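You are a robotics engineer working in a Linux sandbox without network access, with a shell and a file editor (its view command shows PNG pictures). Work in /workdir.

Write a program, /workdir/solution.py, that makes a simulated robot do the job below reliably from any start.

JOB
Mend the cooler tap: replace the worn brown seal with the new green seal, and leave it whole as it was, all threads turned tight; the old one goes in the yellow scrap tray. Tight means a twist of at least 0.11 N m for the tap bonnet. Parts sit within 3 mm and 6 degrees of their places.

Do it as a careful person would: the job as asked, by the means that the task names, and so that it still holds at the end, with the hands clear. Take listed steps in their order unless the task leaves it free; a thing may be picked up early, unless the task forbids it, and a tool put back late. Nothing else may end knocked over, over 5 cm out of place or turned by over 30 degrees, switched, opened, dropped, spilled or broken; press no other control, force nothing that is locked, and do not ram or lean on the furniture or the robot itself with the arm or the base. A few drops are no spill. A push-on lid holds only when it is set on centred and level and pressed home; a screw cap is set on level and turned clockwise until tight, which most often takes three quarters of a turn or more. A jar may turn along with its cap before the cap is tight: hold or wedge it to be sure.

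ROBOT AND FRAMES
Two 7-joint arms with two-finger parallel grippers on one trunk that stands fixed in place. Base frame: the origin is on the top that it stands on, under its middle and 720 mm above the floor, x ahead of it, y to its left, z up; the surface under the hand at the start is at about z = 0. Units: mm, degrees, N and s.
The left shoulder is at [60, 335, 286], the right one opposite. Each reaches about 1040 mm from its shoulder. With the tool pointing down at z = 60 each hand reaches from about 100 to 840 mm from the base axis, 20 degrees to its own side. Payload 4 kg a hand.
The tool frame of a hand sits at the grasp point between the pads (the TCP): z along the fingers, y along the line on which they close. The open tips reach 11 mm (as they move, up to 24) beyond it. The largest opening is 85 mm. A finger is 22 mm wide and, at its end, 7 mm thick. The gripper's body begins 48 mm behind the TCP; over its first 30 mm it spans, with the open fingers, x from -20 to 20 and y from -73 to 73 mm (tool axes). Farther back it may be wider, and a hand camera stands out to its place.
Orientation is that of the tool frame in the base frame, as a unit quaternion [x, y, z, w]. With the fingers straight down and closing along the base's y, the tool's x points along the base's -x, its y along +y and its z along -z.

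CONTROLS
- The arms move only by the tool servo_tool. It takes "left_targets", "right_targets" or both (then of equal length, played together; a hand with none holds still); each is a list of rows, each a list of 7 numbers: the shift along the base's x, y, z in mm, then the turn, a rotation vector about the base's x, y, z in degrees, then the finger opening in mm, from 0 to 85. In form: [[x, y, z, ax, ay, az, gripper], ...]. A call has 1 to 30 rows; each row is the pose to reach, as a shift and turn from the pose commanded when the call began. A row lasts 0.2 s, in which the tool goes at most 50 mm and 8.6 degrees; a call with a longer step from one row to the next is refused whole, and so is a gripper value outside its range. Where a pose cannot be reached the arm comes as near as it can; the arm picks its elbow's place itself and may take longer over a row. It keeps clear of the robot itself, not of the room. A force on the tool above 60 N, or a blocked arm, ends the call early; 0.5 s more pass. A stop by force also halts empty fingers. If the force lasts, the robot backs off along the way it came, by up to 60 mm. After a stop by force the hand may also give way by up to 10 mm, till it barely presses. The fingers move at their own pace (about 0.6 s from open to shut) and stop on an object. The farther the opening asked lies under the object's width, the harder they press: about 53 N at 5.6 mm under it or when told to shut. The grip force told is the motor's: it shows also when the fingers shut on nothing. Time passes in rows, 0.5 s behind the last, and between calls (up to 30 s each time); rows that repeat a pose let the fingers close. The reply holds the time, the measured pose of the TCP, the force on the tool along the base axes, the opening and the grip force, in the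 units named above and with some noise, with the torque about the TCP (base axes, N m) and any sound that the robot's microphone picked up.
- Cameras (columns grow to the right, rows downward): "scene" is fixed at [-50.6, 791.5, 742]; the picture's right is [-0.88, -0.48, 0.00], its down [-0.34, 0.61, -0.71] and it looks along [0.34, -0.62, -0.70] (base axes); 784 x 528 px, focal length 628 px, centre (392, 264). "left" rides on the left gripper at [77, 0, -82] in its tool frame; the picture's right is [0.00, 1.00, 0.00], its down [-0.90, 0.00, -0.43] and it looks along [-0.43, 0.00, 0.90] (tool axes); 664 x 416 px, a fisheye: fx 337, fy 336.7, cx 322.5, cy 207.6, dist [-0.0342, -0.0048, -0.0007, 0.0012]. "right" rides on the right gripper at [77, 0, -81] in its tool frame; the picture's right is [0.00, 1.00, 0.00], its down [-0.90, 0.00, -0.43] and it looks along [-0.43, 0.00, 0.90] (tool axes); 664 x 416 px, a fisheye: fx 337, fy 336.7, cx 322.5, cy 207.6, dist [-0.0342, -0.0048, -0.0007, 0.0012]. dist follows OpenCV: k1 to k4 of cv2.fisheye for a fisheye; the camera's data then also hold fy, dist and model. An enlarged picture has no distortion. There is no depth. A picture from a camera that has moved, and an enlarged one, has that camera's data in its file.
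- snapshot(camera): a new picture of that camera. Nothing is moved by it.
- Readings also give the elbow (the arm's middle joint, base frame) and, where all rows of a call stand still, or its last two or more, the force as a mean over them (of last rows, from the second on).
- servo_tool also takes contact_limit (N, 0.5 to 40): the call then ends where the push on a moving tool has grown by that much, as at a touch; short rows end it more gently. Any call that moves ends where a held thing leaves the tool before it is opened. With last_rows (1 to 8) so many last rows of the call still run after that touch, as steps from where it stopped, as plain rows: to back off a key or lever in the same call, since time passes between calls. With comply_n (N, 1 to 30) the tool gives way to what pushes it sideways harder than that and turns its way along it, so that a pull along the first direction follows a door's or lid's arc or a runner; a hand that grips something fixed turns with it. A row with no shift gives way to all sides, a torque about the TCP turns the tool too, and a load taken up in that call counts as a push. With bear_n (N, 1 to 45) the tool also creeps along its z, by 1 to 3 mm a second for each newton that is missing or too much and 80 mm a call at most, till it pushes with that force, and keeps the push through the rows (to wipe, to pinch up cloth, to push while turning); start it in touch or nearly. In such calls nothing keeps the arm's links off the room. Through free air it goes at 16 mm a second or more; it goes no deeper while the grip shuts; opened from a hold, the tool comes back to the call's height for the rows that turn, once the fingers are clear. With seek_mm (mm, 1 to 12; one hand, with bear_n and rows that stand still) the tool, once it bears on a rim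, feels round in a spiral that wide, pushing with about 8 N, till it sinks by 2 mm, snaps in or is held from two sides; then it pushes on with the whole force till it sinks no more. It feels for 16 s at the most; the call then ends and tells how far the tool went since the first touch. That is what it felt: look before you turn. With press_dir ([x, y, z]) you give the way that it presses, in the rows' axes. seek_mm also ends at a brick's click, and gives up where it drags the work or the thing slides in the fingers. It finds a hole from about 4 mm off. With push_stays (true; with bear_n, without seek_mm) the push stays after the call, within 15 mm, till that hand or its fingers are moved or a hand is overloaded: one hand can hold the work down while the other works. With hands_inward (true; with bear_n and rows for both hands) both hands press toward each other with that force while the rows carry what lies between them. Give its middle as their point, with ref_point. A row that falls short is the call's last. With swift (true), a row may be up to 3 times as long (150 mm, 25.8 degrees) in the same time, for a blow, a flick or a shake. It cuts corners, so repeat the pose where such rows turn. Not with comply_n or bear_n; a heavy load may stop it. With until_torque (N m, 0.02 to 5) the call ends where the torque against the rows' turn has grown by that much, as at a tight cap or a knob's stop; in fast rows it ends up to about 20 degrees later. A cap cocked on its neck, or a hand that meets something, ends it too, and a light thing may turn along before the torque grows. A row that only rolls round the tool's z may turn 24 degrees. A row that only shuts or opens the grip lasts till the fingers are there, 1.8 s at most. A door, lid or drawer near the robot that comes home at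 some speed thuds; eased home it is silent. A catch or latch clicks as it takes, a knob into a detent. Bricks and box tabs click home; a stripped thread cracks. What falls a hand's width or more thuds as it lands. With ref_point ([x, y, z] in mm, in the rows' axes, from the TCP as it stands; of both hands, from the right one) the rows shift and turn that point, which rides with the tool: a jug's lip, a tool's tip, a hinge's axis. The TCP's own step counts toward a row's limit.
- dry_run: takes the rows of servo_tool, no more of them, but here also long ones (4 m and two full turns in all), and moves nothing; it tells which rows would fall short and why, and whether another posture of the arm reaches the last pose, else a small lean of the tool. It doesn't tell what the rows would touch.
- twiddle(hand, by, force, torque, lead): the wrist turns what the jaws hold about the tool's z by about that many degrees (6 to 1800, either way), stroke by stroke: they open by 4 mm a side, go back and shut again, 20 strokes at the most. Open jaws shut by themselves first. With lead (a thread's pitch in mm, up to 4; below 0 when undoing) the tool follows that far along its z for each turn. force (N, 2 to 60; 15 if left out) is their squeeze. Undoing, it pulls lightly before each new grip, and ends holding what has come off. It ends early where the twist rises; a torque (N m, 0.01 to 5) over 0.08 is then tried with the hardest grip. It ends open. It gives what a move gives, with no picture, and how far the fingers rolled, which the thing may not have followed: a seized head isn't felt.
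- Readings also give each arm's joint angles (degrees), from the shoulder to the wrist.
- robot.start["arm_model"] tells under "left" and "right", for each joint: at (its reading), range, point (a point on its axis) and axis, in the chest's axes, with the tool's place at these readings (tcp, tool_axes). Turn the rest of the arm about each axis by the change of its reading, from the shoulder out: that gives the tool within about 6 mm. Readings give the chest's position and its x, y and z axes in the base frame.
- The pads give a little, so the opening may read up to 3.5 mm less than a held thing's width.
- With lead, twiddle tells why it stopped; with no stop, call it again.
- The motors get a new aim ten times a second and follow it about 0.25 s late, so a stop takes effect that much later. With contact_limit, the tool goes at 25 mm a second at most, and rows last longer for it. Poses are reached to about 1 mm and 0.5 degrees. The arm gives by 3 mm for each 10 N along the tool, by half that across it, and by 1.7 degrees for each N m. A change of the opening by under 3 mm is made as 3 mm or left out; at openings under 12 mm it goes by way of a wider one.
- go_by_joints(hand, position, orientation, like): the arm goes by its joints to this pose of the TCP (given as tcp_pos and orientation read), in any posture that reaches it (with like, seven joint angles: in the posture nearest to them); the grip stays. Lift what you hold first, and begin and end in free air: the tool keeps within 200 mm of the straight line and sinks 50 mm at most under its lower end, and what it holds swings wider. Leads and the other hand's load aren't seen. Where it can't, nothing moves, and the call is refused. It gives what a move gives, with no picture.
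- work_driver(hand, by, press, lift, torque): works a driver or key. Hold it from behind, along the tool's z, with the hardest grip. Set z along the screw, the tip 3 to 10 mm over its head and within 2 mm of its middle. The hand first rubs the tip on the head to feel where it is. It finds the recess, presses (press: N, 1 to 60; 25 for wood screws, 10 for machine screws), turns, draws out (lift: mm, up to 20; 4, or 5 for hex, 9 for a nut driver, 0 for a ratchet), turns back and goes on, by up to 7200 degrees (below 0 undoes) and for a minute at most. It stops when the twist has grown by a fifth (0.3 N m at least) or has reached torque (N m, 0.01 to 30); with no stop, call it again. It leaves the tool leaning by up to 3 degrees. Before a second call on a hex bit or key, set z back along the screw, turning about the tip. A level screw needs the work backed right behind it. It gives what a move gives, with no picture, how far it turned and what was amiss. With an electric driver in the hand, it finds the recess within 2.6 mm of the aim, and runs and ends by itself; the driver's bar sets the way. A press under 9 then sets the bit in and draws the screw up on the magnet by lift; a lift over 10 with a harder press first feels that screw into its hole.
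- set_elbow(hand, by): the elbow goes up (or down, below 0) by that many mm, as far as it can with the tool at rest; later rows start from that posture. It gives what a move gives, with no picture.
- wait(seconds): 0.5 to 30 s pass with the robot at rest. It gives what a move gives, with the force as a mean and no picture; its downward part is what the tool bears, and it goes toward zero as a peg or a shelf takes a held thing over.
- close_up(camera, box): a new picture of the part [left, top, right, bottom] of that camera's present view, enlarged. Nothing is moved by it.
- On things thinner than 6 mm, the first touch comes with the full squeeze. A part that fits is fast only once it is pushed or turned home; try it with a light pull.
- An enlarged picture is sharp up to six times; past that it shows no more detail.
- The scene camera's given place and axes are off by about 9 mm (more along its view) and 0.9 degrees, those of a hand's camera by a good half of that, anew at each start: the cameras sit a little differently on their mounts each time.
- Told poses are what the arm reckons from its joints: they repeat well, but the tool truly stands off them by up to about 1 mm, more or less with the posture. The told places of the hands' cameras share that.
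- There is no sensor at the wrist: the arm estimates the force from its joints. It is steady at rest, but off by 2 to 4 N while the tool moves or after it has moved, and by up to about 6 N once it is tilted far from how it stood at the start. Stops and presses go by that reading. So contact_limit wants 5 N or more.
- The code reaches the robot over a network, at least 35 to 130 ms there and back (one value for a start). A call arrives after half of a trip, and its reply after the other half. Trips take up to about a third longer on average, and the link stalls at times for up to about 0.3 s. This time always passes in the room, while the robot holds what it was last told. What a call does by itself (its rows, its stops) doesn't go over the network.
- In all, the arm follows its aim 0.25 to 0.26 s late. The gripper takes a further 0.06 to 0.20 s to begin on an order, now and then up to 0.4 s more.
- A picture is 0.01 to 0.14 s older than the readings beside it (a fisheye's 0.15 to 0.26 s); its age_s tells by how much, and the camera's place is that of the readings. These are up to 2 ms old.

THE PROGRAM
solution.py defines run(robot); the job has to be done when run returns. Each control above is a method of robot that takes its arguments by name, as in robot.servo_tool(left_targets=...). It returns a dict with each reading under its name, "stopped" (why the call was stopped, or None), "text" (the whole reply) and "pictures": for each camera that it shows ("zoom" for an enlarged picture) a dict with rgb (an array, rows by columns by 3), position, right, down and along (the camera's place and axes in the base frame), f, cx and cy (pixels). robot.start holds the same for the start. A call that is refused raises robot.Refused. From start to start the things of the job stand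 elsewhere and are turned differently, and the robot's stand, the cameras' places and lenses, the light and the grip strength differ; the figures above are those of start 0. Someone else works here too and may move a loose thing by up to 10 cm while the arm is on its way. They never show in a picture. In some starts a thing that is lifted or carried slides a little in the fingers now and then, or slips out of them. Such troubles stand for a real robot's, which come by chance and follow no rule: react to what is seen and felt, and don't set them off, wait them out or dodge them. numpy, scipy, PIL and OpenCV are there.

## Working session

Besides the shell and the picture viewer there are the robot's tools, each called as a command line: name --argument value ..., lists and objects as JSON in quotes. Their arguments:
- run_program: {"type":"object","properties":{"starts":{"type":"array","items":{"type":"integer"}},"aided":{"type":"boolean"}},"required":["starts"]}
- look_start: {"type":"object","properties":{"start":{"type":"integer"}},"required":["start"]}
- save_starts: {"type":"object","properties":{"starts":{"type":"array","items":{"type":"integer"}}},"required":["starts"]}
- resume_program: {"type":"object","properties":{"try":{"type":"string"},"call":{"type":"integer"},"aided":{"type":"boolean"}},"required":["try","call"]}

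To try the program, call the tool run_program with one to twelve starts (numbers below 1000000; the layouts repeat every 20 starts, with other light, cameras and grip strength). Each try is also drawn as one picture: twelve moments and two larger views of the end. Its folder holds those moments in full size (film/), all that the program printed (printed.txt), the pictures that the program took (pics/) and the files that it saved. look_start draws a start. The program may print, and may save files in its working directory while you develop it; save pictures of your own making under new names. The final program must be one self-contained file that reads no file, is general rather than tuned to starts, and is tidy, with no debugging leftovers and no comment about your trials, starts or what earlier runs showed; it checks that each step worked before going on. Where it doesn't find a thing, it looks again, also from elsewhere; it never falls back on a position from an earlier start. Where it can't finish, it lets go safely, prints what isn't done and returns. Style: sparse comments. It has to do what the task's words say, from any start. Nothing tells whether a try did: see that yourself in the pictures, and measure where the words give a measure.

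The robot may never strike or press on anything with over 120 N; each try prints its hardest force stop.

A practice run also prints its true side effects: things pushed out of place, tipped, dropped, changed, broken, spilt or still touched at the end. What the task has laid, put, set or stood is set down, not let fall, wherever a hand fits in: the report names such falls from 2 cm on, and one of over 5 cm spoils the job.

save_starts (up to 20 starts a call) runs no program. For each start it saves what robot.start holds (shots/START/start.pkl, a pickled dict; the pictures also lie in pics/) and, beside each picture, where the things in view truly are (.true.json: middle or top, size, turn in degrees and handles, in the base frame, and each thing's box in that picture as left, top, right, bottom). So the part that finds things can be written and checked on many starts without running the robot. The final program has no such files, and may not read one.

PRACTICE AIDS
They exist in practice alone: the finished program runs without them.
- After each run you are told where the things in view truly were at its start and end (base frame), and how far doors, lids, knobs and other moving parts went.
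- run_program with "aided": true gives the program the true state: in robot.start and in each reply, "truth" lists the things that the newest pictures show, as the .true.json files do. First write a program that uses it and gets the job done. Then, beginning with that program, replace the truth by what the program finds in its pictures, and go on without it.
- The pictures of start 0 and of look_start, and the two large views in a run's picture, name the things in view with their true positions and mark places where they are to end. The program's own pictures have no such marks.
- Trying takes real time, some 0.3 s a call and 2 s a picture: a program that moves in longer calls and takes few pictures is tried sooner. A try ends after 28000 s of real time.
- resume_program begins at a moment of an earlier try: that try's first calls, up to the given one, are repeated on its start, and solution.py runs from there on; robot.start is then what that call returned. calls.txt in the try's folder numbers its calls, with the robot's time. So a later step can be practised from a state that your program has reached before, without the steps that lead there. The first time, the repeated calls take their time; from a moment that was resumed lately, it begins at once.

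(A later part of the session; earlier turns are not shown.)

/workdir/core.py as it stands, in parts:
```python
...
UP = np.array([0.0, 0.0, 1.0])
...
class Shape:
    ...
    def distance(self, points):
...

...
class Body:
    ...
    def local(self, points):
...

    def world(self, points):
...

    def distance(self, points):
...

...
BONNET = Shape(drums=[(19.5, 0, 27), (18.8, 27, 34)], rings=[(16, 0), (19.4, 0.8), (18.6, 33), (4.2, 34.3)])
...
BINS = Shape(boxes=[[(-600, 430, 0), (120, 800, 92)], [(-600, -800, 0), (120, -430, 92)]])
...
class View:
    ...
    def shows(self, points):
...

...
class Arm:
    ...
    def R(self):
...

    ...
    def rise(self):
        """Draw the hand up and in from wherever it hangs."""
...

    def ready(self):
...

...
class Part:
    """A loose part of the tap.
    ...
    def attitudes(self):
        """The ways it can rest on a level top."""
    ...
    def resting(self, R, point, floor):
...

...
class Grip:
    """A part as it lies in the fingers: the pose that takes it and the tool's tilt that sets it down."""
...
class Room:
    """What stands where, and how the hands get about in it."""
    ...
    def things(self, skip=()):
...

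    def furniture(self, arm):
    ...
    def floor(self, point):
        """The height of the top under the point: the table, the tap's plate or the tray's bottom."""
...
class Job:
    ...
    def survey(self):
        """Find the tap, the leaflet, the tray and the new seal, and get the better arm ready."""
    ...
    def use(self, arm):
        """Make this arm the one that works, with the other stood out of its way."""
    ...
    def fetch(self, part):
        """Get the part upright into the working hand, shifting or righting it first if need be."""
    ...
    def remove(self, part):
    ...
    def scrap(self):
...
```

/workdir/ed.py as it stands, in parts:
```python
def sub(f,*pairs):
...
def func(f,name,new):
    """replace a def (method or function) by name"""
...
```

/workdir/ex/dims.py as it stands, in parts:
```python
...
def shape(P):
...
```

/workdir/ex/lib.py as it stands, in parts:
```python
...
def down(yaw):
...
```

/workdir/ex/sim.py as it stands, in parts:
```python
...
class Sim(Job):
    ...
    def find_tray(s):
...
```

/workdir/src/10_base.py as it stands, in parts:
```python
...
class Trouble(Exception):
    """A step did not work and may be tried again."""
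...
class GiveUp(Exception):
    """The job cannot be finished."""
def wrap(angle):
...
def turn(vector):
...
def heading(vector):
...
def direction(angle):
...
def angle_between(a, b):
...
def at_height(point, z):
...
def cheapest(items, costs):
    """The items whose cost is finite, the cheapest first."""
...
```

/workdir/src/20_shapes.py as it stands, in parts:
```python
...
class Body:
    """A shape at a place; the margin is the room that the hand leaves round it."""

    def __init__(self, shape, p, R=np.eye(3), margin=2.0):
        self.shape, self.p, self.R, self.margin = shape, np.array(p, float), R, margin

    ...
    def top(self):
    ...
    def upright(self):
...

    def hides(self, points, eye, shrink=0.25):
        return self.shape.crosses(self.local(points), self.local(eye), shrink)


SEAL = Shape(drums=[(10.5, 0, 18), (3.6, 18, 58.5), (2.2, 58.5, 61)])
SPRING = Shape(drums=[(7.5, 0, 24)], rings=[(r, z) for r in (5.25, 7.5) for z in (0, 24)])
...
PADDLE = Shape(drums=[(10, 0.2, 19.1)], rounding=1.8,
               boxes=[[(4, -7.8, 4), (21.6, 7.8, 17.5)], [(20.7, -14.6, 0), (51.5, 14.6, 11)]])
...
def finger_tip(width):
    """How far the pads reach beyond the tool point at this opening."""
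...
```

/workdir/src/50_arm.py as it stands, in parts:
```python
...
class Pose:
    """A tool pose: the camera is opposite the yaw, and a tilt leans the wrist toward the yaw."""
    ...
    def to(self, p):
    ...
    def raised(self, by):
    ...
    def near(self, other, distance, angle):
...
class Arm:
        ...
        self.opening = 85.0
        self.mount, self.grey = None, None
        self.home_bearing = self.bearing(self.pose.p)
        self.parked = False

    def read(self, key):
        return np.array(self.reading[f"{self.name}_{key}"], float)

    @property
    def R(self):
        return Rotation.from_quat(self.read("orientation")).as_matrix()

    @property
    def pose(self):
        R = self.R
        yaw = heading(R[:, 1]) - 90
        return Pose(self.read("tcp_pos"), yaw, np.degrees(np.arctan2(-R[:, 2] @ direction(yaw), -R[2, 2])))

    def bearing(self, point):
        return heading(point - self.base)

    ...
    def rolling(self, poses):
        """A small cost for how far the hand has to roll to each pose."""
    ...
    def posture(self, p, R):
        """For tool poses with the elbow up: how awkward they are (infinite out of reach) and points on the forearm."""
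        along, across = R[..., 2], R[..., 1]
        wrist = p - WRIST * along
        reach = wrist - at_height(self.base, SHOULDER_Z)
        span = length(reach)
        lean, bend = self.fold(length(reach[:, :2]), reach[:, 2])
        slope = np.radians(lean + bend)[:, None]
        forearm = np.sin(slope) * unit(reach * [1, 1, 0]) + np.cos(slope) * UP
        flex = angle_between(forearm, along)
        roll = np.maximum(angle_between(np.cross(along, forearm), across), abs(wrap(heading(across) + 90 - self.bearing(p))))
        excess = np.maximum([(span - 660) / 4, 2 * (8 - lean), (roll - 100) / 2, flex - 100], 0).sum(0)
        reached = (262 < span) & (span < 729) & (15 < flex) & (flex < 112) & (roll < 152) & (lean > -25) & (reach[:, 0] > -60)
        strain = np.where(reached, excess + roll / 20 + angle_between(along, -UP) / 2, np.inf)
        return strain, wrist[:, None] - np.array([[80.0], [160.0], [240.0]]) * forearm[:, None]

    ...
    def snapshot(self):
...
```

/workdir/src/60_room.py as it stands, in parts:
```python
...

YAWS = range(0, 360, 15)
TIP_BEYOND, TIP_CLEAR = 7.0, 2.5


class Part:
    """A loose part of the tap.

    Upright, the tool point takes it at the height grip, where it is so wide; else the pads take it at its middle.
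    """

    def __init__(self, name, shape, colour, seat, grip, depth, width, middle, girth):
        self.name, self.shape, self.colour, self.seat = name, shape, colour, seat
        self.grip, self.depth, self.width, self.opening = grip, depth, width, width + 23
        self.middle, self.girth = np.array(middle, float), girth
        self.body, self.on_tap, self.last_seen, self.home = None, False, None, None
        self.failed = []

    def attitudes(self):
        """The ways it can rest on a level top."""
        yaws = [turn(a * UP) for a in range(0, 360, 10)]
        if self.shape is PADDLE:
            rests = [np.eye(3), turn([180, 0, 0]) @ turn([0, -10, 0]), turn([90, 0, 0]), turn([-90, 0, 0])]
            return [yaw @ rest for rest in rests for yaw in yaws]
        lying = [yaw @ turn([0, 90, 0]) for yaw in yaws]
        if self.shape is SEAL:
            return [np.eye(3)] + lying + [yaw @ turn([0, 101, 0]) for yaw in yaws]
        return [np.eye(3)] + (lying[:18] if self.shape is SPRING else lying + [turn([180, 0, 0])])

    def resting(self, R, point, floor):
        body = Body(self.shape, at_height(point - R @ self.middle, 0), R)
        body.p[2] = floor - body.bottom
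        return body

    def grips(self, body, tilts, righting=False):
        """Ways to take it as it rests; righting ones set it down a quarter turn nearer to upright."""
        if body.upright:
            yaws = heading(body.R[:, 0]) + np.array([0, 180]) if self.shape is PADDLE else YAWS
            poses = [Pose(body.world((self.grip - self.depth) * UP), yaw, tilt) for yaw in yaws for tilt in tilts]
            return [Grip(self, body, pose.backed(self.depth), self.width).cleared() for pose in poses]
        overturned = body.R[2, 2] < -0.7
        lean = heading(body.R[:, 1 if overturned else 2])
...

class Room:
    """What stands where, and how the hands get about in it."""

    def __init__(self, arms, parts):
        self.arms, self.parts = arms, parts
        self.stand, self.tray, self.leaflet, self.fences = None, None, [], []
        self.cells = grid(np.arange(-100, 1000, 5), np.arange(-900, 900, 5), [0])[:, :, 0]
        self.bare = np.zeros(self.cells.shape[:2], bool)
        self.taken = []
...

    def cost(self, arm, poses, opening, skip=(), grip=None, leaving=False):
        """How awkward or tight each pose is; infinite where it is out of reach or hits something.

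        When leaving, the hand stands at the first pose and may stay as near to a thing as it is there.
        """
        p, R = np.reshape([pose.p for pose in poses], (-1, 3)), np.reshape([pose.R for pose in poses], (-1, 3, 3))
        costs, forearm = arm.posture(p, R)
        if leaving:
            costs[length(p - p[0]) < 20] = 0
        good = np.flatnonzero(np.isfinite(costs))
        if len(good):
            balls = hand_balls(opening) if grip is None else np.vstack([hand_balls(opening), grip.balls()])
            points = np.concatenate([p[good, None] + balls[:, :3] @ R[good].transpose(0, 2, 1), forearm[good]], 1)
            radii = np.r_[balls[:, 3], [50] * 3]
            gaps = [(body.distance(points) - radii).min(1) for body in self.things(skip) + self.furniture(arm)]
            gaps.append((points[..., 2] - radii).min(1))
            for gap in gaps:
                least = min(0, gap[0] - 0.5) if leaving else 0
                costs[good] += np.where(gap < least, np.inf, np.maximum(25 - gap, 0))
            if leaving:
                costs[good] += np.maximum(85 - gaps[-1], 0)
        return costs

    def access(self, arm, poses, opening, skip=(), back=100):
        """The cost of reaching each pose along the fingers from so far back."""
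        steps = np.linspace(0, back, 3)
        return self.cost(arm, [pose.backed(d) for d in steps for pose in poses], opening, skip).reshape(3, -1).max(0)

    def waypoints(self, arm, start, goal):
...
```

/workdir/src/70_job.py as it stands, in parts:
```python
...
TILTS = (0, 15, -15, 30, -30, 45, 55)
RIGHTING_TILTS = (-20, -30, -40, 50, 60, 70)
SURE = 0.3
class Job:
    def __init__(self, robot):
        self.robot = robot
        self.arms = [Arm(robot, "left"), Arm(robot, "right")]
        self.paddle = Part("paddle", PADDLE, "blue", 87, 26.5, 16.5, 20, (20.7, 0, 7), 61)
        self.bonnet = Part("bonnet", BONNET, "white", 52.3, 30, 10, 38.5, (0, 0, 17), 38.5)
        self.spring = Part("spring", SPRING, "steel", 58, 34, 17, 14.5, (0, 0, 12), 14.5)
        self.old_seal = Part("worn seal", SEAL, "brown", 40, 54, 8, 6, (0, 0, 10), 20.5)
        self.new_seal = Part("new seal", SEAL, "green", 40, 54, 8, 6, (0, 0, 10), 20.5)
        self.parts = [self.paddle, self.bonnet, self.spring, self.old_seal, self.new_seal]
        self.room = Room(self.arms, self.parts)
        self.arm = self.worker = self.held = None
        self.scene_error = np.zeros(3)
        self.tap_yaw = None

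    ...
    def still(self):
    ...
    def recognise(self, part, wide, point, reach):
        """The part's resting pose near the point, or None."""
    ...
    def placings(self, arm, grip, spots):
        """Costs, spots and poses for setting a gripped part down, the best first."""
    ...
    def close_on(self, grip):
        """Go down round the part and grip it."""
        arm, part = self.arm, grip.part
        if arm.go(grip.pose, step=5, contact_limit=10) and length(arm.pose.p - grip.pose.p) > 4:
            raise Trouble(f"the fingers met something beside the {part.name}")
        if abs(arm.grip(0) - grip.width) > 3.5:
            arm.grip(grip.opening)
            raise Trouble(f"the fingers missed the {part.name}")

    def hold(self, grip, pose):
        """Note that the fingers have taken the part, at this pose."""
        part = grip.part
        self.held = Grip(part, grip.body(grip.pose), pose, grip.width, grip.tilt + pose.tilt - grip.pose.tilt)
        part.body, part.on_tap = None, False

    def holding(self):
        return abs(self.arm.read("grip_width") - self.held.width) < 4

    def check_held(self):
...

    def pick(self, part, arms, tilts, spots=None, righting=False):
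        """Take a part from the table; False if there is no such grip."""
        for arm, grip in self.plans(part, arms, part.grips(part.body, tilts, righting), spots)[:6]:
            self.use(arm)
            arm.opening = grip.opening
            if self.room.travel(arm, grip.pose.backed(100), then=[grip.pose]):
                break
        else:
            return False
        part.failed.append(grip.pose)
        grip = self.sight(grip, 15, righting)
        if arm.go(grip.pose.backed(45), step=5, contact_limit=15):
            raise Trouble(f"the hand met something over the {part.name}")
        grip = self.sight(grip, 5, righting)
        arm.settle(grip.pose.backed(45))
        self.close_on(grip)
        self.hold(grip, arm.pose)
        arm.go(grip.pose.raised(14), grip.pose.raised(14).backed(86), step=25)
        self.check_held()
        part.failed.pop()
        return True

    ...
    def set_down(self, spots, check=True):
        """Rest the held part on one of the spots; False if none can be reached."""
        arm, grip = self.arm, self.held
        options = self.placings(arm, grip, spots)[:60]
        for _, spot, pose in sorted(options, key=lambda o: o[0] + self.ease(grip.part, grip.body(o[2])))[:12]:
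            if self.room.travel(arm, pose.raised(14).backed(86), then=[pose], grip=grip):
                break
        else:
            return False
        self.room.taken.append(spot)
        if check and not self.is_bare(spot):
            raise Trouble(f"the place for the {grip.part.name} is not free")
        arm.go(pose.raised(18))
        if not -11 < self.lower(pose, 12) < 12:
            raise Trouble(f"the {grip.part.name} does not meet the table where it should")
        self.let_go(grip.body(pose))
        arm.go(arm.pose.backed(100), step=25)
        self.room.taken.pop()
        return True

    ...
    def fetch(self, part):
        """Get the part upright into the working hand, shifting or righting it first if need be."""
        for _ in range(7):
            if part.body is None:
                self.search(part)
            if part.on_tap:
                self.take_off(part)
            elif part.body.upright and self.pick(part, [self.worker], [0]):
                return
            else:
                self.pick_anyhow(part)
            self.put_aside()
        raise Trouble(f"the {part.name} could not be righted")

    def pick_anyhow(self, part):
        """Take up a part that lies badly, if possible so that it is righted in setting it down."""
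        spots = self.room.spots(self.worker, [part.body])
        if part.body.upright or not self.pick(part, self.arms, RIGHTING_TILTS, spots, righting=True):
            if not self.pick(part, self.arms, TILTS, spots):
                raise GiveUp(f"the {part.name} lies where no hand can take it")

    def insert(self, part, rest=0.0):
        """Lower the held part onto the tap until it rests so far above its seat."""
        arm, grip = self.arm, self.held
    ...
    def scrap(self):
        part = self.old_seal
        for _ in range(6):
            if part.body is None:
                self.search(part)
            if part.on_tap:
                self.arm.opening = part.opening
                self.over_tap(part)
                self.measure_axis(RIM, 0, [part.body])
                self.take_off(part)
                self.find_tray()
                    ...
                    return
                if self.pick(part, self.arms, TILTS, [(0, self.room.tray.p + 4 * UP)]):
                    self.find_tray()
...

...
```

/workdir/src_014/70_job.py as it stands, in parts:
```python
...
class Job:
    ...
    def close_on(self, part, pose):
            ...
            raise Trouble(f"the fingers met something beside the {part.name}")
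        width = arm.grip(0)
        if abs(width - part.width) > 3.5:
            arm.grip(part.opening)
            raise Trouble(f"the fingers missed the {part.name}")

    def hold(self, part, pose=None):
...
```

```bash
cd /workdir
cat > ex/drops.py <<'E'
from sim import *
def one(a):
    n,count,seed=a
    rng=np.random.default_rng(seed*100+n); j=Sim(n); res=[]
    with contextlib.redirect_stdout(io.StringIO()):
        j.survey(); j.remove(j.paddle); j.remove(j.bonnet); j.remove(j.spring); j.find_tray()
    j.old_seal.on_tap=False; j.old_seal.body=None
    base={p:p.body for p in j.parts}
    for k in range(count):
        j.held=None; j.use(j.worker); j.arm.rise(); j.arm.ready(); j.room.taken=[]
        for p in j.parts: p.body=base[p]; p.failed=[]; j.true[p]=p.body
        part=j.parts[rng.integers(5)]; part.body=None
        while 1:
            goal=base[part].p if base[part] is not None else j.room.tray.p
            pt=j.room.stand.p+(goal-j.room.stand.p)*rng.uniform()+np.r_[rng.normal(0,70,2),0]
            A=part.attitudes(); R=A[rng.integers(len(A))]
            if part.shape is BONNET and rng.uniform()<.4: R=A[-1]
            b=part.resting(R,pt,j.room.floor(pt)); H=b.world(part.shape.hull)
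            if all(o.shape.distance(o.local(H)).min()>-.1 for o in j.room.things()+j.room.furniture(j.worker)): break
        j.true[part]=b; part.last_seen=pt; j.moves=[]; t=time.time()
        try:
            j.scrap() if part is j.old_seal else j.fetch(part); r='ok'
        except (Trouble,GiveUp) as e: r='FAIL '+str(e)
        res.append((n,part.name,pt[:2].round(),j.room.stand.local(pt)[:2].round(),round(R[2,2],1),round(heading(R[:,2])),r,[m[2][0]+str(m[-1]) if m[0]=='pick' else m[-1] for m in j.moves],round(time.time()-t)))
    return res
if __name__=='__main__':
    from multiprocessing import Pool
    count,seed=int(sys.argv[1]),int(sys.argv[2])
    for res in Pool(2).imap(one,[(int(n),count,seed) for n in sys.argv[3:] or (0,1,2,5,7,10)]):
        for r in res: print(*r,flush=True)
E
time OMP_NUM_THREADS=1 python3 ex/drops.py 20 0 > /tmp/drops.txt 2>&1; grep -c ' ok ' /tmp/drops.txt; cat /tmp/drops.txt | cut -c1-170
```

```text
61
0 new seal [271. 365.] [-33. -65.] -0.2 90 FAIL the new seal could not be righted ['l-30', -30, 'l-15', -15, 'l-15', -15, 'l-15', -15, 'l-15', -15, 'l-15', -15, 'l-15', -
0 paddle [240. 237.] [-2. 63.] 0.0 180 FAIL the paddle lies where no hand can take it [] 1
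0 worn seal [233. 139.] [  5. 161.] 0.0 110 FAIL the worn seal lies where no hand can take it [] 1
0 spring [338. 244.] [-100.   56.] 0.0 70 FAIL the spring lies where no hand can take it [] 1
0 spring [332.  39.] [-94. 261.] 0.0 110 FAIL the spring lies where no hand can take it [] 1
0 new seal [210. 420.] [  28. -120.] -0.2 -120 FAIL the new seal could not be righted ['l-30', -30, 'l0', 0, 'l0', 0, 'l0', 0, 'l0', 0, 'l0', 0, 'l0', 0] 11
0 spring [236. 185.] [  2. 115.] 0.0 0 ok ['r0', 0, 'r-40', 50, 'r0'] 3
0 new seal [134. 482.] [ 104. -182.] -0.2 150 FAIL the new seal lies where no hand can take it [] 1
0 spring [304. 163.] [-66. 137.] 0.0 40 FAIL the spring could not be righted ['r0', 0, 'r0', 0, 'r0', 0, 'r0', 0, 'r0', 0, 'r0', 0, 'r0', 0] 12
0 bonnet [443. -36.] [-205.  336.] -1.0 -90 ok ['r-40', 50, 'r-20', 70, 'r0'] 3
0 new seal [121. 423.] [ 117. -123.] 0.0 -50 FAIL the new seal lies where no hand can take it [] 1
0 spring [262. 309.] [-24.  -9.] 0.0 130 FAIL the spring lies where no hand can take it [] 1
0 new seal [176. 521.] [  62. -221.] -0.2 -60 ok ['r60', -41, 'r0'] 2
0 bonnet [476.  38.] [-238.  262.] -1.0 -90 ok ['r60', -30, 'r-30', 60, 'r0'] 4
0 spring [323. -44.] [-85. 344.] 0.0 90 FAIL the spring could not be righted ['r0', 0, 'r0', 0, 'r0', 0, 'r0', 0, 'r0', 0, 'r0', 0, 'r0', 0] 13
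0 worn seal [297. 186.] [-59. 114.] -0.2 140 ok ['r0', 0] 1
0 new seal [176. 615.] [  62. -315.] -0.2 -60 FAIL the new seal could not be righted ['l0', 0, 'l0', 0, 'l0', 0, 'l0', 0, 'l0', 0, 'l0', 0, 'l0', 0] 12
0 paddle [162. 237.] [76. 63.] 0.0 60 FAIL the paddle lies where no hand can take it [] 1
0 bonnet [294. -28.] [-56. 328.] 0.0 -40 ok ['r0', 0, 'r-20', 70, 'r0'] 3
0 paddle [137. 323.] [101. -23.] 0.0 -30 FAIL the paddle lies where no hand can take it [] 1
1 spring [ 356. -186.] [-168.  186.] 0.0 80 ok ['r-40', 50, 'r0'] 3
1 bonnet [206. 151.] [ -18. -151.] 0.0 100 ok ['r0', 0, 'r-30', 60, 'r0'] 5
1 paddle [311.  69.] [-123.  -69.] 1.0 0 ok ['r0'] 0
1 spring [276. -28.] [-88.  28.] 0.0 130 ok ['r-40', 50, 'r0'] 2
1 bonnet [197.  53.] [ -9. -53.] -1.0 -90 ok ['r-20', 70, 'r15', 15, 'r-40', 50, 'r0'] 7
1 spring [ 147. -230.] [ 41. 230.] 0.0 80 FAIL the spring lies where no hand can take it [] 1
1 bonnet [240.  87.] [-52. -87.] -1.0 -90 ok ['r-40', 50, 'r0', 0, 'r-30', 60, 'r0'] 7
1 spring [ 158. -119.] [ 30. 119.] 0.0 50 ok ['r-15', -15, 'r-40', 50, 'r0'] 5
1 paddle [174.  55.] [ 14. -55.] 0.0 160 FAIL the paddle lies where no hand can take it [] 1
1 bonnet [292. 225.] [-104. -225.] -1.0 -90 ok ['r50', -40, 'r-40', 50, 'r0'] 6
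1 worn seal [ 267. -158.] [-79. 158.] -0.2 -100 FAIL the worn seal lies where no hand can take it [] 1
1 paddle [243. 190.] [ -55. -190.] 1.0 0 FAIL the paddle lies where no hand can take it [] 1
1 new seal [196.  70.] [ -8. -70.] -0.2 80 FAIL the new seal could not be righted ['r0', 0, 'r0', 0, 'r0', 0, 'r0', 0, 'r0', 0, 'r0', 0, 'r0', 0] 15
1 bonnet [233. 109.] [ -45. -109.] 0.0 -60 ok ['r-40', 50, 'r0'] 3
1 new seal [172.  31.] [ 16. -31.] 0.0 90 ok ['r-30', 60, 'r0'] 2
1 spring [254. -27.] [-66.  27.] 0.0 100 FAIL the spring lies where no hand can take it [] 1
1 new seal [167. 216.] [  21. -216.] -0.2 -130 ok ['r0', 0, 'r-40', 61, 'r0'] 4
1 worn seal [109.  15.] [ 79. -15.] -0.2 -170 ok ['r-15', -15] 1
1 worn seal [ 263. -134.] [-75. 134.] 0.0 -10 FAIL the worn seal lies where no hand can take it [] 1
1 paddle [ 291. -116.] [-103.  116.] -1.0 -20 ok ['r-40', 50, 'r0', 0, 'l-40', 50, 'l0', 0, 'r0'] 9
2 new seal [487. -67.] [  5. 137.] -0.2 -90 FAIL the new seal lies where no hand can take it [] 1
2 paddle [314. -37.] [-25. -36.] -1.0 -170 FAIL the paddle lies where no hand can take it [] 1
2 paddle [299. -99.] [ 37. -51.] 1.0 0 ok ['r0'] 0
2 worn seal [450.   8.] [-70. 100.] 0.0 150 ok ['r-20', 70, 'r0', 0] 5
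2 spring [ 125. -166.] [ 104. -225.] 0.0 170 ok ['r-40', 50, 'r0'] 5
2 bonnet [ 540. -116.] [ 54. 190.] 0.0 -150 FAIL the bonnet lies where no hand can take it [] 1
2 worn seal [ 524. -131.] [ 69. 174.] 0.0 140 ok ['r0', 0] 1
2 spring [314. -77.] [ 15. -36.] 0.0 80 FAIL the spring lies where no hand can take it [] 2
2 paddle [300. -81.] [ 19. -50.] -1.0 170 ok ['r-20', 70, 'r-40', 50, 'r0'] 11
2 paddle [ 228. -165.] [ 103. -122.] 0.0 -120 ok ['r-15', -15, 'r-20', 70, 'r0'] 8
2 new seal [ 252. -229.] [167. -98.] -0.2 80 ok ['r-30', 71, 'r0'] 3
2 worn seal [567. -53.] [ -9. 217.] 0.0 30 ok [] 0
2 spring [ 252. -149.] [ 87. -98.] 0.0 90 ok ['r-30', 60, 'r0'] 3
2 bonnet [ 464. -114.] [ 52. 114.] 0.0 -80 ok ['r-40', 50, 'r0'] 3
2 bonnet [ 445. -208.] [146.  95.] 0.0 170 ok ['l50', -40, 'r0'] 4
2 paddle [ 306. -102.] [ 40. -44.] -1.0 100 ok ['r-20', 70, 'r-20', 70, 'r0'] 5
2 new seal [403. -77.] [15. 53.] 0.0 -110 FAIL the new seal lies where no hand can take it [] 2
2 new seal [ 334. -159.] [ 97. -16.] 0.0 140 ok ['r-20', 70, 'r0'] 3
2 paddle [ 423. -160.] [98. 73.] -1.0 -130 ok ['r-20', 70, 'r-20', 70, 'r0'] 8
2 worn seal [442.  80.] [-142.   92.] 0.0 140 ok ['r0', 0] 1
5 worn seal [403. 308.] [-115.   -8.] 0.0 20 ok ['r15', 15] 1
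5 worn seal [409. 219.] [-121.   81.] 0.0 160 ok ['r0', 0] 1
5 worn seal [214. 170.] [ 74. 130.] -0.2 -120 ok ['r0', 0] 1
5 worn seal [338. 173.] [-50. 127.] 0.0 30 ok ['l-30', -30] 2
5 paddle [105. 161.] [183. 139.] 0.0 130 ok ['r15', 15, 'r-30', 60, 'r0'] 4
5 worn seal [218. 134.] [ 70. 166.] 0.0 130 ok ['r0', 0] 1
5 paddle [281. 251.] [ 7. 49.] 1.0 0 FAIL the paddle lies where no hand can take it [] 1
5 worn seal [217. 232.] [71. 68.] 0.0 160 ok ['r0', 0] 1
5 bonnet [312. 216.] [-24.  84.] -1.0 -90 ok ['r50', -40, 'r-30', 60, 'r0'] 4
5 new seal [181. 319.] [107. -19.] -0.2 -120 FAIL the new seal lies where no hand can take it [] 1
5 bonnet [423. 314.] [-135.  -14.] 0.0 -20 FAIL the bonnet lies where no hand can take it [] 1
5 new seal [208. 348.] [ 80. -48.] -0.2 120 ok ['r15', 15, 'l-40', 61, 'r0'] 4
5 worn seal [235. 279.] [53. 21.] -0.2 -150 ok ['r0', 0] 1
5 paddle [ 72. 227.] [216.  73.] 0.0 0 FAIL the paddle lies where no hand can take it [] 1
5 paddle [118. 228.] [170.  72.] 1.0 0 FAIL the paddle lies where no hand can take it [] 1
5 spring [236. 156.] [ 52. 144.] 0.0 50 ok ['l-30', 60, 'r0'] 2
5 worn seal [267. 277.] [21. 23.] -0.2 -10 FAIL the worn seal lies where no hand can take it [] 1
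5 worn seal [239. 247.] [49. 53.] 0.0 -80 ok ['r0', 0] 1
5 spring [107. 266.] [181.  34.] 0.0 130 ok ['r-40', 50, 'r0'] 2
5 bonnet [428. 176.] [-140.  124.] -1.0 -90 ok ['r50', -40, 'r-40', 50, 'r0'] 5
7 new seal [ 356. -248.] [-118. -102.] -0.2 80 ok ['l-40', 61, 'l0'] 2
7 paddle [ 196. -196.] [  42. -154.] -1.0 -50 ok ['l50', -40, 'l0', 0, 'l-40', 50, 'l0'] 5
7 bonnet [ 122. -274.] [116. -76.] -1.0 -90 FAIL the bonnet could not be righted ['l50', -40, 'l0', 0, 'l0', 0, 'l0', 0, 'l0', 0, 'l0', 0, 'l0', 0] 16
7 new seal [ 351. -227.] [-113. -123.] 0.0 100 ok ['l0', 0, 'l-40', 50, 'l0'] 5
7 paddle [ 201. -283.] [ 37. -67.] 0.0 -70 FAIL the paddle could not be righted ['l15', 15, 'l0', 0, 'l0', 0, 'l0', 0, 'l0', 0, 'l0', 0, 'l0', 0] 14
7 spring [ 156. -324.] [ 82. -26.] 0.0 80 FAIL the spring lies where no hand can take it [] 1
7 new seal [ 212. -316.] [ 26. -34.] -0.2 130 FAIL the new seal could not be righted ['l0', 0, 'l0', 0, 'l0', 0, 'l0', 0, 'l0', 0, 'l0', 0, 'l0', 0] 16
7 worn seal [ 162. -457.] [ 76. 107.] 0.0 20 ok ['r-30', -30] 2
7 worn seal [ 286. -448.] [-48.  98.] 0.0 -100 ok ['r-15', -15] 1
7 new seal [ 343. -180.] [-105. -170.] 0.0 -50 ok ['l0', 0, 'l-30', 60, 'l0'] 4
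7 worn seal [ 218. -481.] [ 20. 131.] -0.2 30 FAIL the worn seal lies where no hand can take it [] 1
7 spring [ 201. -242.] [  37. -108.] 0.0 60 ok ['l-30', 60, 'l0'] 2
7 new seal [ 215. -265.] [ 23. -85.] 0.0 -10 FAIL the new seal lies where no hand can take it [] 1
7 new seal [ 333. -141.] [ -95. -209.] 0.0 -20 ok ['l0', 0, 'l-30', 60, 'l0'] 4
7 new seal [ 350. -202.] [-112. -148.] -0.2 40 ok ['l0', 0, 'l-40', 61, 'l0'] 4
7 paddle [ 219. -186.] [  19. -164.] -1.0 0 FAIL the paddle could not be righted ['l0', 0, 'l0', 0, 'l0', 0, 'l0', 0, 'l0', 0, 'l0', 0, 'l0', 0] 14
7 new seal [ 258. -233.] [ -20. -117.] -0.2 -20 ok ['l0', 0, 'l-40', 61, 'l0'] 4
7 spring [ 260. -306.] [-22. -44.] 0.0 90 FAIL the spring could not be righted ['l15', 15, 'l0', 0, 'l0', 0, 'l0', 0, 'l0', 0, 'l0', 0, 'l0', 0] 15
7 spring [ 258. -246.] [ -20. -104.] 0.0 0 ok ['l-30', 60, 'l0'] 2
7 paddle [ 176. -240.] [  62. -110.] 0.0 40 ok ['l50', -40, 'l0'] 2
10 worn seal [ 212. -224.] [76. 24.] -0.2 -120 FAIL the worn seal lies where no hand can take it [] 1
10 paddle [ 269. -348.] [ 19. 148.] -1.0 -60 FAIL the paddle could not be righted ['l-40', 50, 'l15', 15, 'l15', 15, 'l15', 15, 'l15', 15, 'l15', 15, 'l15', 15] 9
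10 paddle [ 154. -232.] [134.  32.] 0.0 -10 FAIL the paddle lies where no hand can take it [] 1
10 bonnet [289. -47.] [  -1. -153.] 1.0 0 ok ['l0'] 0
10 bonnet [237.  94.] [  51. -294.] -1.0 -90 FAIL the bonnet could not be righted ['l-15', -15, 'l0', 0, 'l0', 0, 'l0', 0, 'l0', 0, 'l0', 0, 'l0', 0] 37
10 spring [ 320. -174.] [-32. -26.] 0.0 90 FAIL the spring lies where no hand can take it [] 1
10 new seal [228.  20.] [  60. -220.] 0.0 40 FAIL the new seal could not be righted ['l0', 0, 'l0', 0, 'l0', 0, 'l0', 0, 'l0', 0, 'l0', 0, 'l0', 0] 11
10 bonnet [ 248. -161.] [ 40. -39.] 0.0 -100 FAIL the bonnet lies where no hand can take it [] 1
10 paddle [ 288. -149.] [  0. -51.] 0.0 50 FAIL the paddle lies where no hand can take it [] 1
10 spring [ 255. -204.] [33.  4.] 0.0 110 FAIL the spring lies where no hand can take it [] 1
10 new seal [194.  42.] [  94. -242.] 0.0 -140 FAIL the new seal could not be righted ['l0', 0, 'l0', 0, 'l0', 0, 'l0', 0, 'l0', 0, 'l0', 0, 'l0', 0] 11
10 new seal [189.  -2.] [  99. -198.] 0.0 -80 FAIL the new seal could not be righted ['l0', 0, 'l0', 0, 'l0', 0, 'l0', 0, 'l0', 0, 'l0', 0, 'l0', 0] 11
10 spring [ 287. -148.] [  1. -52.] 0.0 0 FAIL the spring lies where no hand can take it [] 1
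10 worn seal [ 301. -146.] [-13. -54.] 0.0 -140 FAIL the worn seal lies where no hand can take it [] 1
10 bonnet [153. -22.] [ 135. -178.] -1.0 -90 FAIL the bonnet could not be righted ['l0', 0, 'l0', 0, 'l0', 0, 'l0', 0, 'l0', 0, 'l0', 0, 'l0', 0] 35
10 new seal [ 181. -138.] [107. -62.] -0.2 -10 FAIL the new seal could not be righted ['l0', 0, 'l0', 0, 'l0', 0, 'l0', 0, 'l0', 0, 'l0', 0, 'l0', 0] 10
10 new seal [100. -83.] [ 188. -117.] 0.0 160 FAIL the new seal could not be righted ['l-15', -15, 'l0', 0, 'l0', 0, 'l0', 0, 'l0', 0, 'l0', 0, 'l0', 0] 8
10 paddle [ 181. -319.] [107. 119.] 0.0 -60 FAIL the paddle lies where no hand can take it [] 1
10 bonnet [289.   6.] [  -1. -206.] -1.0 -90 FAIL the bonnet could not be righted ['l0', 0, 'l0', 0, 'l0', 0, 'l0', 0, 'l0', 0, 'l0', 0, 'l0', 0] 31
10 bonnet [ 246. -215.] [42. 15.] 0.0 50 FAIL the bonnet could not be righted ['l0', 0, 'l0', 0, 'l0', 0, 'l0', 0, 'l0', 0, 'l0', 0, 'l0', 0] 10
real	5m47.407s
user	9m47.896s
sys	0m5.743s
```

```bash
cd /workdir && python3 - <<'E'
from ed import *
R='60_room.py'; J='70_job.py'
s=open('src/'+R).read()
a=s.index('YAWS = range'); b=s.index('class Room:')
s=s[:a]+'''YAWS = range(0, 360, 15)
TIP_BEYOND, TIP_CLEAR = 7.0, 1.5
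ROUND, ALONG_X, ALONG_Y, ALONG_Z = None, 0, 1, 2


class Part:
    """A loose part of the tap; a hold is a point, the axis that the pads close along and the width there.

    The first hold is the one that it goes onto the tap with.
    """

    def __init__(self, name, shape, colour, seat, middle, holds):
        self.name, self.shape, self.colour, self.seat = name, shape, colour, seat
        self.middle, self.holds = np.array(middle, float), holds
        point, _, self.width = holds[0]
        self.grip, self.opening = point[2] + finger_tip(self.width) - TIP_BEYOND, self.width + 23
        self.body, self.on_tap, self.last_seen, self.home = None, False, None, None
        self.failed = []

    def attitudes(self):
        """The ways it can rest on a level top."""
        yaws = [turn(a * UP) for a in range(0, 360, 10)]
        if self.shape is PADDLE:
            rests = [np.eye(3), turn([180, 0, 0]) @ turn([0, -10, 0]), turn([90, 0, 0]), turn([-90, 0, 0])]
            return [yaw @ rest for rest in rests for yaw in yaws]
        lying = [yaw @ turn([0, 90, 0]) for yaw in yaws]
        if self.shape is SEAL:
            return [np.eye(3)] + lying + [yaw @ turn([0, 101, 0]) for yaw in yaws]
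        return [np.eye(3)] + (lying[:18] if self.shape is SPRING else lying + [turn([180, 0, 0])])

    def resting(self, R, point, floor):
        body = Body(self.shape, at_height(point - R @ self.middle, 0), R)
        body.p[2] = floor - body.bottom
        return body

    def spin(self, before, after):
        """How far it has turned about the upright, as far as that shows."""
        if not before.lying and self.shape is not PADDLE:
            return 0.0
        angle = heading(after.R[:, 2 * before.lying]) - heading(before.R[:, 2 * before.lying])
        return wrap(2 * angle) / 2 if self.shape is SPRING else wrap(angle)

    def poses(self, body, hold, tilts, skews=(0,)):
        """Tool poses that put the pads on the hold."""
        point, axis, width = hold
        closing = np.cross(UP, body.R[:, 2]) if axis is ROUND else body.R[:, axis]
        yaws = [heading(closing) + side + skew for side in (90, -90) for skew in skews if abs(closing[2]) < 0.3]
        return [Pose(body.world(point), yaw, tilt).backed(finger_tip(width) - TIP_BEYOND)
                for yaw in (YAWS if axis is ROUND and not body.lying else yaws) for tilt in tilts]

    def plain_grips(self, body, tilts):
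        return [Grip(self, body, pose, hold[2], cost=15 * rank).cleared()
                for rank, hold in enumerate(self.holds[:1] if body.upright else self.holds[1:])
                for pose in self.poses(body, hold, tilts)]

    def tight_grips(self, body, tilts):
        """Grips for where there is little room: barely opened, skewed, off the middle or shallow."""
        grips = []
        for hold, slide, rise in itertools.product(self.holds, (0, -7, 7), (0, 4)):
            for pose in self.poses(body, hold, tilts, (0, -18, 18)):
                grip = Grip(self, body, pose.to(pose.p + slide * direction(pose.yaw)), hold[2]).cleared()
                grips.append(Grip(self, body, grip.pose.raised(rise), hold[2], cost=2 * abs(slide) + 5 * rise, tight=True))
        return grips

    def righting_grips(self, body, tilts):
        """Grips that set it down a quarter turn nearer to upright."""
        ends = [body, Body(self.shape, body.world(2 * self.middle), body.R @ turn([180, 0, 0]))]
        hold, grips = self.holds[1], []
        for end, pose in itertools.product(ends[:1 + (self.shape is SPRING)], self.poses(body, hold, tilts)):
            axis = end.R[:, 2] @ pose.R
            tilt = np.degrees(np.arctan2(axis[0], -axis[2])) if body.lying else pose.tilt - 90 * np.sign(pose.tilt)
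            if abs(tilt) < 85:
                grips.append(Grip(self, end, pose, hold[2], tilt).cleared())
        return grips


class Grip:
    """A part as it lies in the fingers: the pose that takes it and the tool's tilt that sets it down."""

    def __init__(self, part, body, pose, width, tilt=None, cost=0.0, tight=False):
        self.part, self.width, self.cost, self.tight = part, width, cost, tight
        self.opening = min(width + (11 if tight else 23), 85)
        self.tilt = pose.tilt if tilt is None else tilt
        self.pose, self.R, self.offset = pose, pose.R.T @ body.R, (body.p - pose.p) @ pose.R

    def body(self, pose):
        return Body(self.part.shape, pose.p + pose.R @ self.offset, pose.R @ self.R)

    def cleared(self):
        """Shift the grip till the finger tips miss the table, both in taking the part and in setting it down."""
        for pose in (Pose(np.zeros(3), 0, self.tilt), self.pose):
            corner = pose.p[2] + pose.R[2, 2] * finger_tip(self.width) - 11 * abs(pose.R[2, 0])
            shift = pose.R[2] * max(self.body(pose).bottom + TIP_CLEAR - corner, 0)
            self.pose, self.offset = self.pose.to(self.pose.p + self.pose.R @ shift), self.offset - shift
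        return self

    def placing(self, point, yaw):
        """The tool pose that rests the part on the point."""
        pose = Pose(np.zeros(3), yaw, self.tilt)
        body = self.body(pose)
        middle = body.p if body.upright else body.world(self.part.shape.hull).mean(0)
        return pose.to(point - at_height(middle, body.bottom))

    def balls(self):
        points = self.part.shape.hull @ self.R.T + self.offset
        return np.c_[points, np.full(len(points), 6.0)]


'''+s[b:]
open('src/'+R,'w').write(s)
sub(R,
'''    def cost(self, arm, poses, opening, skip=(), grip=None, leaving=False):
        """How awkward or tight each pose is; infinite where it is out of reach or hits something.

        When leaving, the hand stands at the first pose and may stay as near to a thing as it is there.
''','''    def cost(self, arm, poses, opening, skip=(), grip=None, leaving=False, tight=False):
        """How awkward or narrow each pose is; infinite where it is out of reach or hits something.

        When leaving, the hand stands at the first pose and may stay as near to a thing as it is there.
        A tight pose may use up the things' margins.
''',
'''            gaps = [(body.distance(points) - radii).min(1) for body in self.things(skip) + self.furniture(arm)]
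''','''            gaps = [(body.distance(points) - radii).min(1) + tight * body.margin
                    for body in self.things(skip) + self.furniture(arm)]
''',
'''    def access(self, arm, poses, opening, skip=(), back=100):
        """The cost of reaching each pose along the fingers from so far back."""
        steps = np.linspace(0, back, 3)
        return self.cost(arm, [pose.backed(d) for d in steps for pose in poses], opening, skip).reshape(3, -1).max(0)
''','''    def access(self, arm, poses, opening, skip=(), back=100, tight=False):
        """The cost of reaching each pose along the fingers from so far back."""
        costs = self.cost(arm, poses, opening, skip, tight=tight)
        for share in (0.2, 0.5, 1):
            good = np.flatnonzero(np.isfinite(costs))
            backed = [poses[i].backed(share * back) for i in good]
            costs[good] = np.maximum(costs[good], self.cost(arm, backed, opening, skip, tight=tight and share < 1))
        return costs
''')
sub('20_shapes.py','R=np.eye(3), margin=2.0)','R=np.eye(3), margin=1.2)',
'''    def hides(self, points, eye''','''    @property
    def lying(self):
        return int(abs(self.R[2, 2]) < 0.7)

    def hides(self, points, eye''')
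sub('50_arm.py',
'''        flex = angle_between(forearm, along)
        roll = np.maximum(angle_between(np.cross(along, forearm), across), abs(wrap(heading(across) + 90 - self.bearing(p))))
''','''        flex, hinge = angle_between(forearm, along), np.cross(along, forearm)
        hinge *= np.sign((hinge * np.cross(reach, UP)).sum(1, keepdims=True) + 1e-9)
        roll = np.maximum(angle_between(hinge, across), abs(wrap(heading(across) + 90 - self.bearing(p))))
''',
'''(15 < flex) & ''','')
sub(J,
'''        self.paddle = Part("paddle", PADDLE, "blue", 87, 26.5, 16.5, 20, (20.7, 0, 7), 61)
        self.bonnet = Part("bonnet", BONNET, "white", 52.3, 30, 10, 38.5, (0, 0, 17), 38.5)
        self.spring = Part("spring", SPRING, "steel", 58, 34, 17, 14.5, (0, 0, 12), 14.5)
        self.old_seal = Part("worn seal", SEAL, "brown", 40, 54, 8, 6, (0, 0, 10), 20.5)
        self.new_seal = Part("new seal", SEAL, "green", 40, 54, 8, 6, (0, 0, 10), 20.5)
''','''        self.paddle = Part("paddle", PADDLE, "blue", 87, (20.7, 0, 7), [
            ((0, 0, 10), ALONG_Y, 20), ((20.7, 0, 7), ALONG_X, 61), ((36, 0, 5.5), ALONG_Y, 29), ((0, 0, 10), ALONG_Z, 19)])
        self.bonnet = Part("bonnet", BONNET, "white", 52.3, (0, 0, 17), [
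            ((0, 0, 15), ROUND, 38.5), ((0, 0, 17), ROUND, 38.5), ((0, 0, 17), ALONG_Z, 34)])
        self.spring = Part("spring", SPRING, "steel", 58, (0, 0, 12), [
            ((0, 0, 17.5), ROUND, 14.5), ((0, 0, 12), ROUND, 14.5), ((0, 0, 12), ALONG_Z, 23.5)])
        self.old_seal, self.new_seal = (Part(name, SEAL, colour, 40, (0, 0, 10), [
            ((0, 0, 37.5), ROUND, 6), ((0, 0, 10), ROUND, 20.5), ((0, 0, 30), ALONG_Z, 60.5)])
            for name, colour in (("worn seal", "brown"), ("new seal", "green")))
''',
'''RIGHTING_TILTS = (-20, -30, -40, 50, 60, 70)''','''RIGHTING_TILTS = (-20, -30, -40, 50, 60, 70)''')
func(J,'plans','''
    def plans(self, arms, grips, spots=(), known=None):
        """Costs, arms and grips that can take a part and then set it on one of the spots, the best first."""
        plans, known = [], {} if known is None else known
        for arm, opening in itertools.product(arms, {grip.opening for grip in grips}):
            alike = [grip for grip in grips if grip.opening == opening]
            part, poses = alike[0].part, [grip.pose for grip in alike]
            reach = self.room.access(arm, poses, opening, [part.body], tight=alike[0].tight)
            for cost, grip in cheapest(list(zip(reach + arm.rolling(poses) / 2, alike)), reach):
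                kind = arm, opening, round(grip.tilt)
                if kind not in known:
                    known[kind] = min((option[0] for option in self.placings(arm, grip, spots)), default=np.inf) if spots else 0
                failures = sum(grip.pose.near(pose, 25, 25) for pose in part.failed)
                plans.append((cost + grip.cost + known[kind] + 60 * (arm is not self.arm) + 60 * failures, arm, grip))
        return cheapest(plans, [plan[0] for plan in plans])
''')
func(J,'ease','''
    def ease(self, part, body, spots, known):
        """The cost of taking the part up again from this rest, on its way to the tap."""
        if body.upright:
            plans = self.plans([self.worker], part.plain_grips(body, [0]))
        else:
            plans = self.plans(self.arms, part.righting_grips(body, RIGHTING_TILTS), spots, known)
        return plans[0][0] if plans else 1000
''')
sub(J,'''        options = self.placings(arm, grip, spots)[:60]
        for _, spot, pose in sorted(options, key=lambda o: o[0] + self.ease(grip.part, grip.body(o[2])))[:12]:
''','''        options, known = self.placings(arm, grip, spots), {}
        if check:
            count = 40 if options and grip.body(options[0][2]).upright else 200
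            options = sorted(options[:count], key=lambda o: o[0] + self.ease(grip.part, grip.body(o[2]), spots, known))
        for _, spot, pose in options[:12]:
''',
'''    def pick(self, part, arms, tilts, spots=None, righting=False):
        """Take a part from the table; False if there is no such grip."""
        for arm, grip in self.plans(part, arms, part.grips(part.body, tilts, righting), spots)[:6]:
''','''    def pick(self, arms, grips, spots=()):
        """Take a part from the table; False if none of the grips will do."""
        for _, arm, grip in self.plans(arms, grips, spots)[:6]:
''',
'''        part.failed.append(grip.pose)
        grip = self.sight(grip, 15, righting)
''','''        part = grip.part
        part.failed.append(grip.pose)
        self.sight(grip, 15)
''',
'''        grip = self.sight(grip, 5, righting)
''','''        self.sight(grip, 5)
''',
'''self.pick(part, [self.worker], [0]):''','''self.pick([self.worker], part.plain_grips(part.body, [0])):''',
'''                if self.pick(part, self.arms, TILTS, [(0, self.room.tray.p + 4 * UP)]):''','''                if self.pick(self.arms, part.plain_grips(part.body, TILTS), [(0, self.room.tray.p + 4 * UP)]):''',
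'''        if abs(arm.grip(0) - grip.width) > 3.5:
            arm.grip(grip.opening)
            raise Trouble(f"the fingers missed the {part.name}")
''','''        width = arm.grip(0)
        if width < 3 or abs(width - grip.width) > (9 if grip.tight else 3.5):
            arm.grip(grip.opening)
            raise Trouble(f"the fingers missed the {part.name}")
''',
'''        self.held = Grip(part, grip.body(grip.pose), pose, grip.width, grip.tilt + pose.tilt - grip.pose.tilt)
''','''        self.held = Grip(part, grip.body(grip.pose), pose, float(self.arm.read("grip_width")),
                         grip.tilt + pose.tilt - grip.pose.tilt, tight=grip.tight)
''',
'''        return abs(self.arm.read("grip_width") - self.held.width) < 4
''','''        return self.arm.read("grip_width") > 2.5
''')
func(J,'sight','''
    def sight(self, grip, reach):
        """Look at the part again and aim the grip anew."""
        part, before = grip.part, grip.part.body
        part.last_seen = before.world(part.middle)
        self.still()
        part.body = body = self.recognise(part, self.arm.snapshot(), part.last_seen, reach)
        if body is None or abs(body.R[2, 2] - before.R[2, 2]) > 0.4 or abs(part.spin(before, body)) > 25:
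            raise Trouble(f"the {part.name} is not as it was")
        spin, old = part.spin(before, body), grip.pose
        grip.pose = Pose(body.world(part.middle) + turn(spin * UP) @ (old.p - part.last_seen), old.yaw + spin, old.tilt)
        if not grip.pose.near(old, 2, 3) \\
                and self.room.access(self.arm, [grip.pose], grip.opening, [body], tight=grip.tight)[0] == np.inf:
            raise Trouble(f"the {part.name} needs another grip")
''')
func(J,'pick_anyhow','''
    def pick_anyhow(self, part):
        """Take up a part that lies badly, if possible so that it is righted in setting it down."""
        body, spots = part.body, self.room.spots(self.worker, [part.body])
        if not (not body.upright and self.pick(self.arms, part.righting_grips(body, RIGHTING_TILTS), spots)
                or self.pick(self.arms, part.plain_grips(body, TILTS), spots)
                or self.pick(self.arms, part.tight_grips(body, TILTS), spots)):
            raise GiveUp(f"the {part.name} lies where no hand can take it")
''')
E
python3 build.py; time OMP_NUM_THREADS=1 python3 ex/drops.py 20 0 > /tmp/drops.txt 2>&1; grep -c ' ok ' /tmp/drops.txt; grep -v ' ok ' /tmp/drops.txt | cut -c1-170
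```

```text
116
0 new seal [134. 482.] [ 104. -182.] -0.2 150 FAIL the new seal could not be righted ['l-30', -30, 'l0', 0, 'l0', 0, 'l0', 0, 'l0', 0, 'l0', 0, 'l0', 0] 12
0 spring [304. 163.] [-66. 137.] 0.0 40 FAIL the spring could not be righted ['r0', 0, 'r0', 0, 'r0', 0, 'r0', 0, 'r0', 0, 'r0', 0, 'r0', 0] 20
0 spring [262. 309.] [-24.  -9.] 0.0 130 FAIL the spring lies where no hand can take it [] 1
0 new seal [176. 615.] [  62. -315.] -0.2 -60 FAIL the new seal could not be righted ['l0', 0, 'l0', 0, 'l0', 0, 'l0', 0, 'l0', 0, 'l0', 0, 'l0', 0] 13
real	3m59.198s
user	7m51.088s
sys	0m0.774s
```

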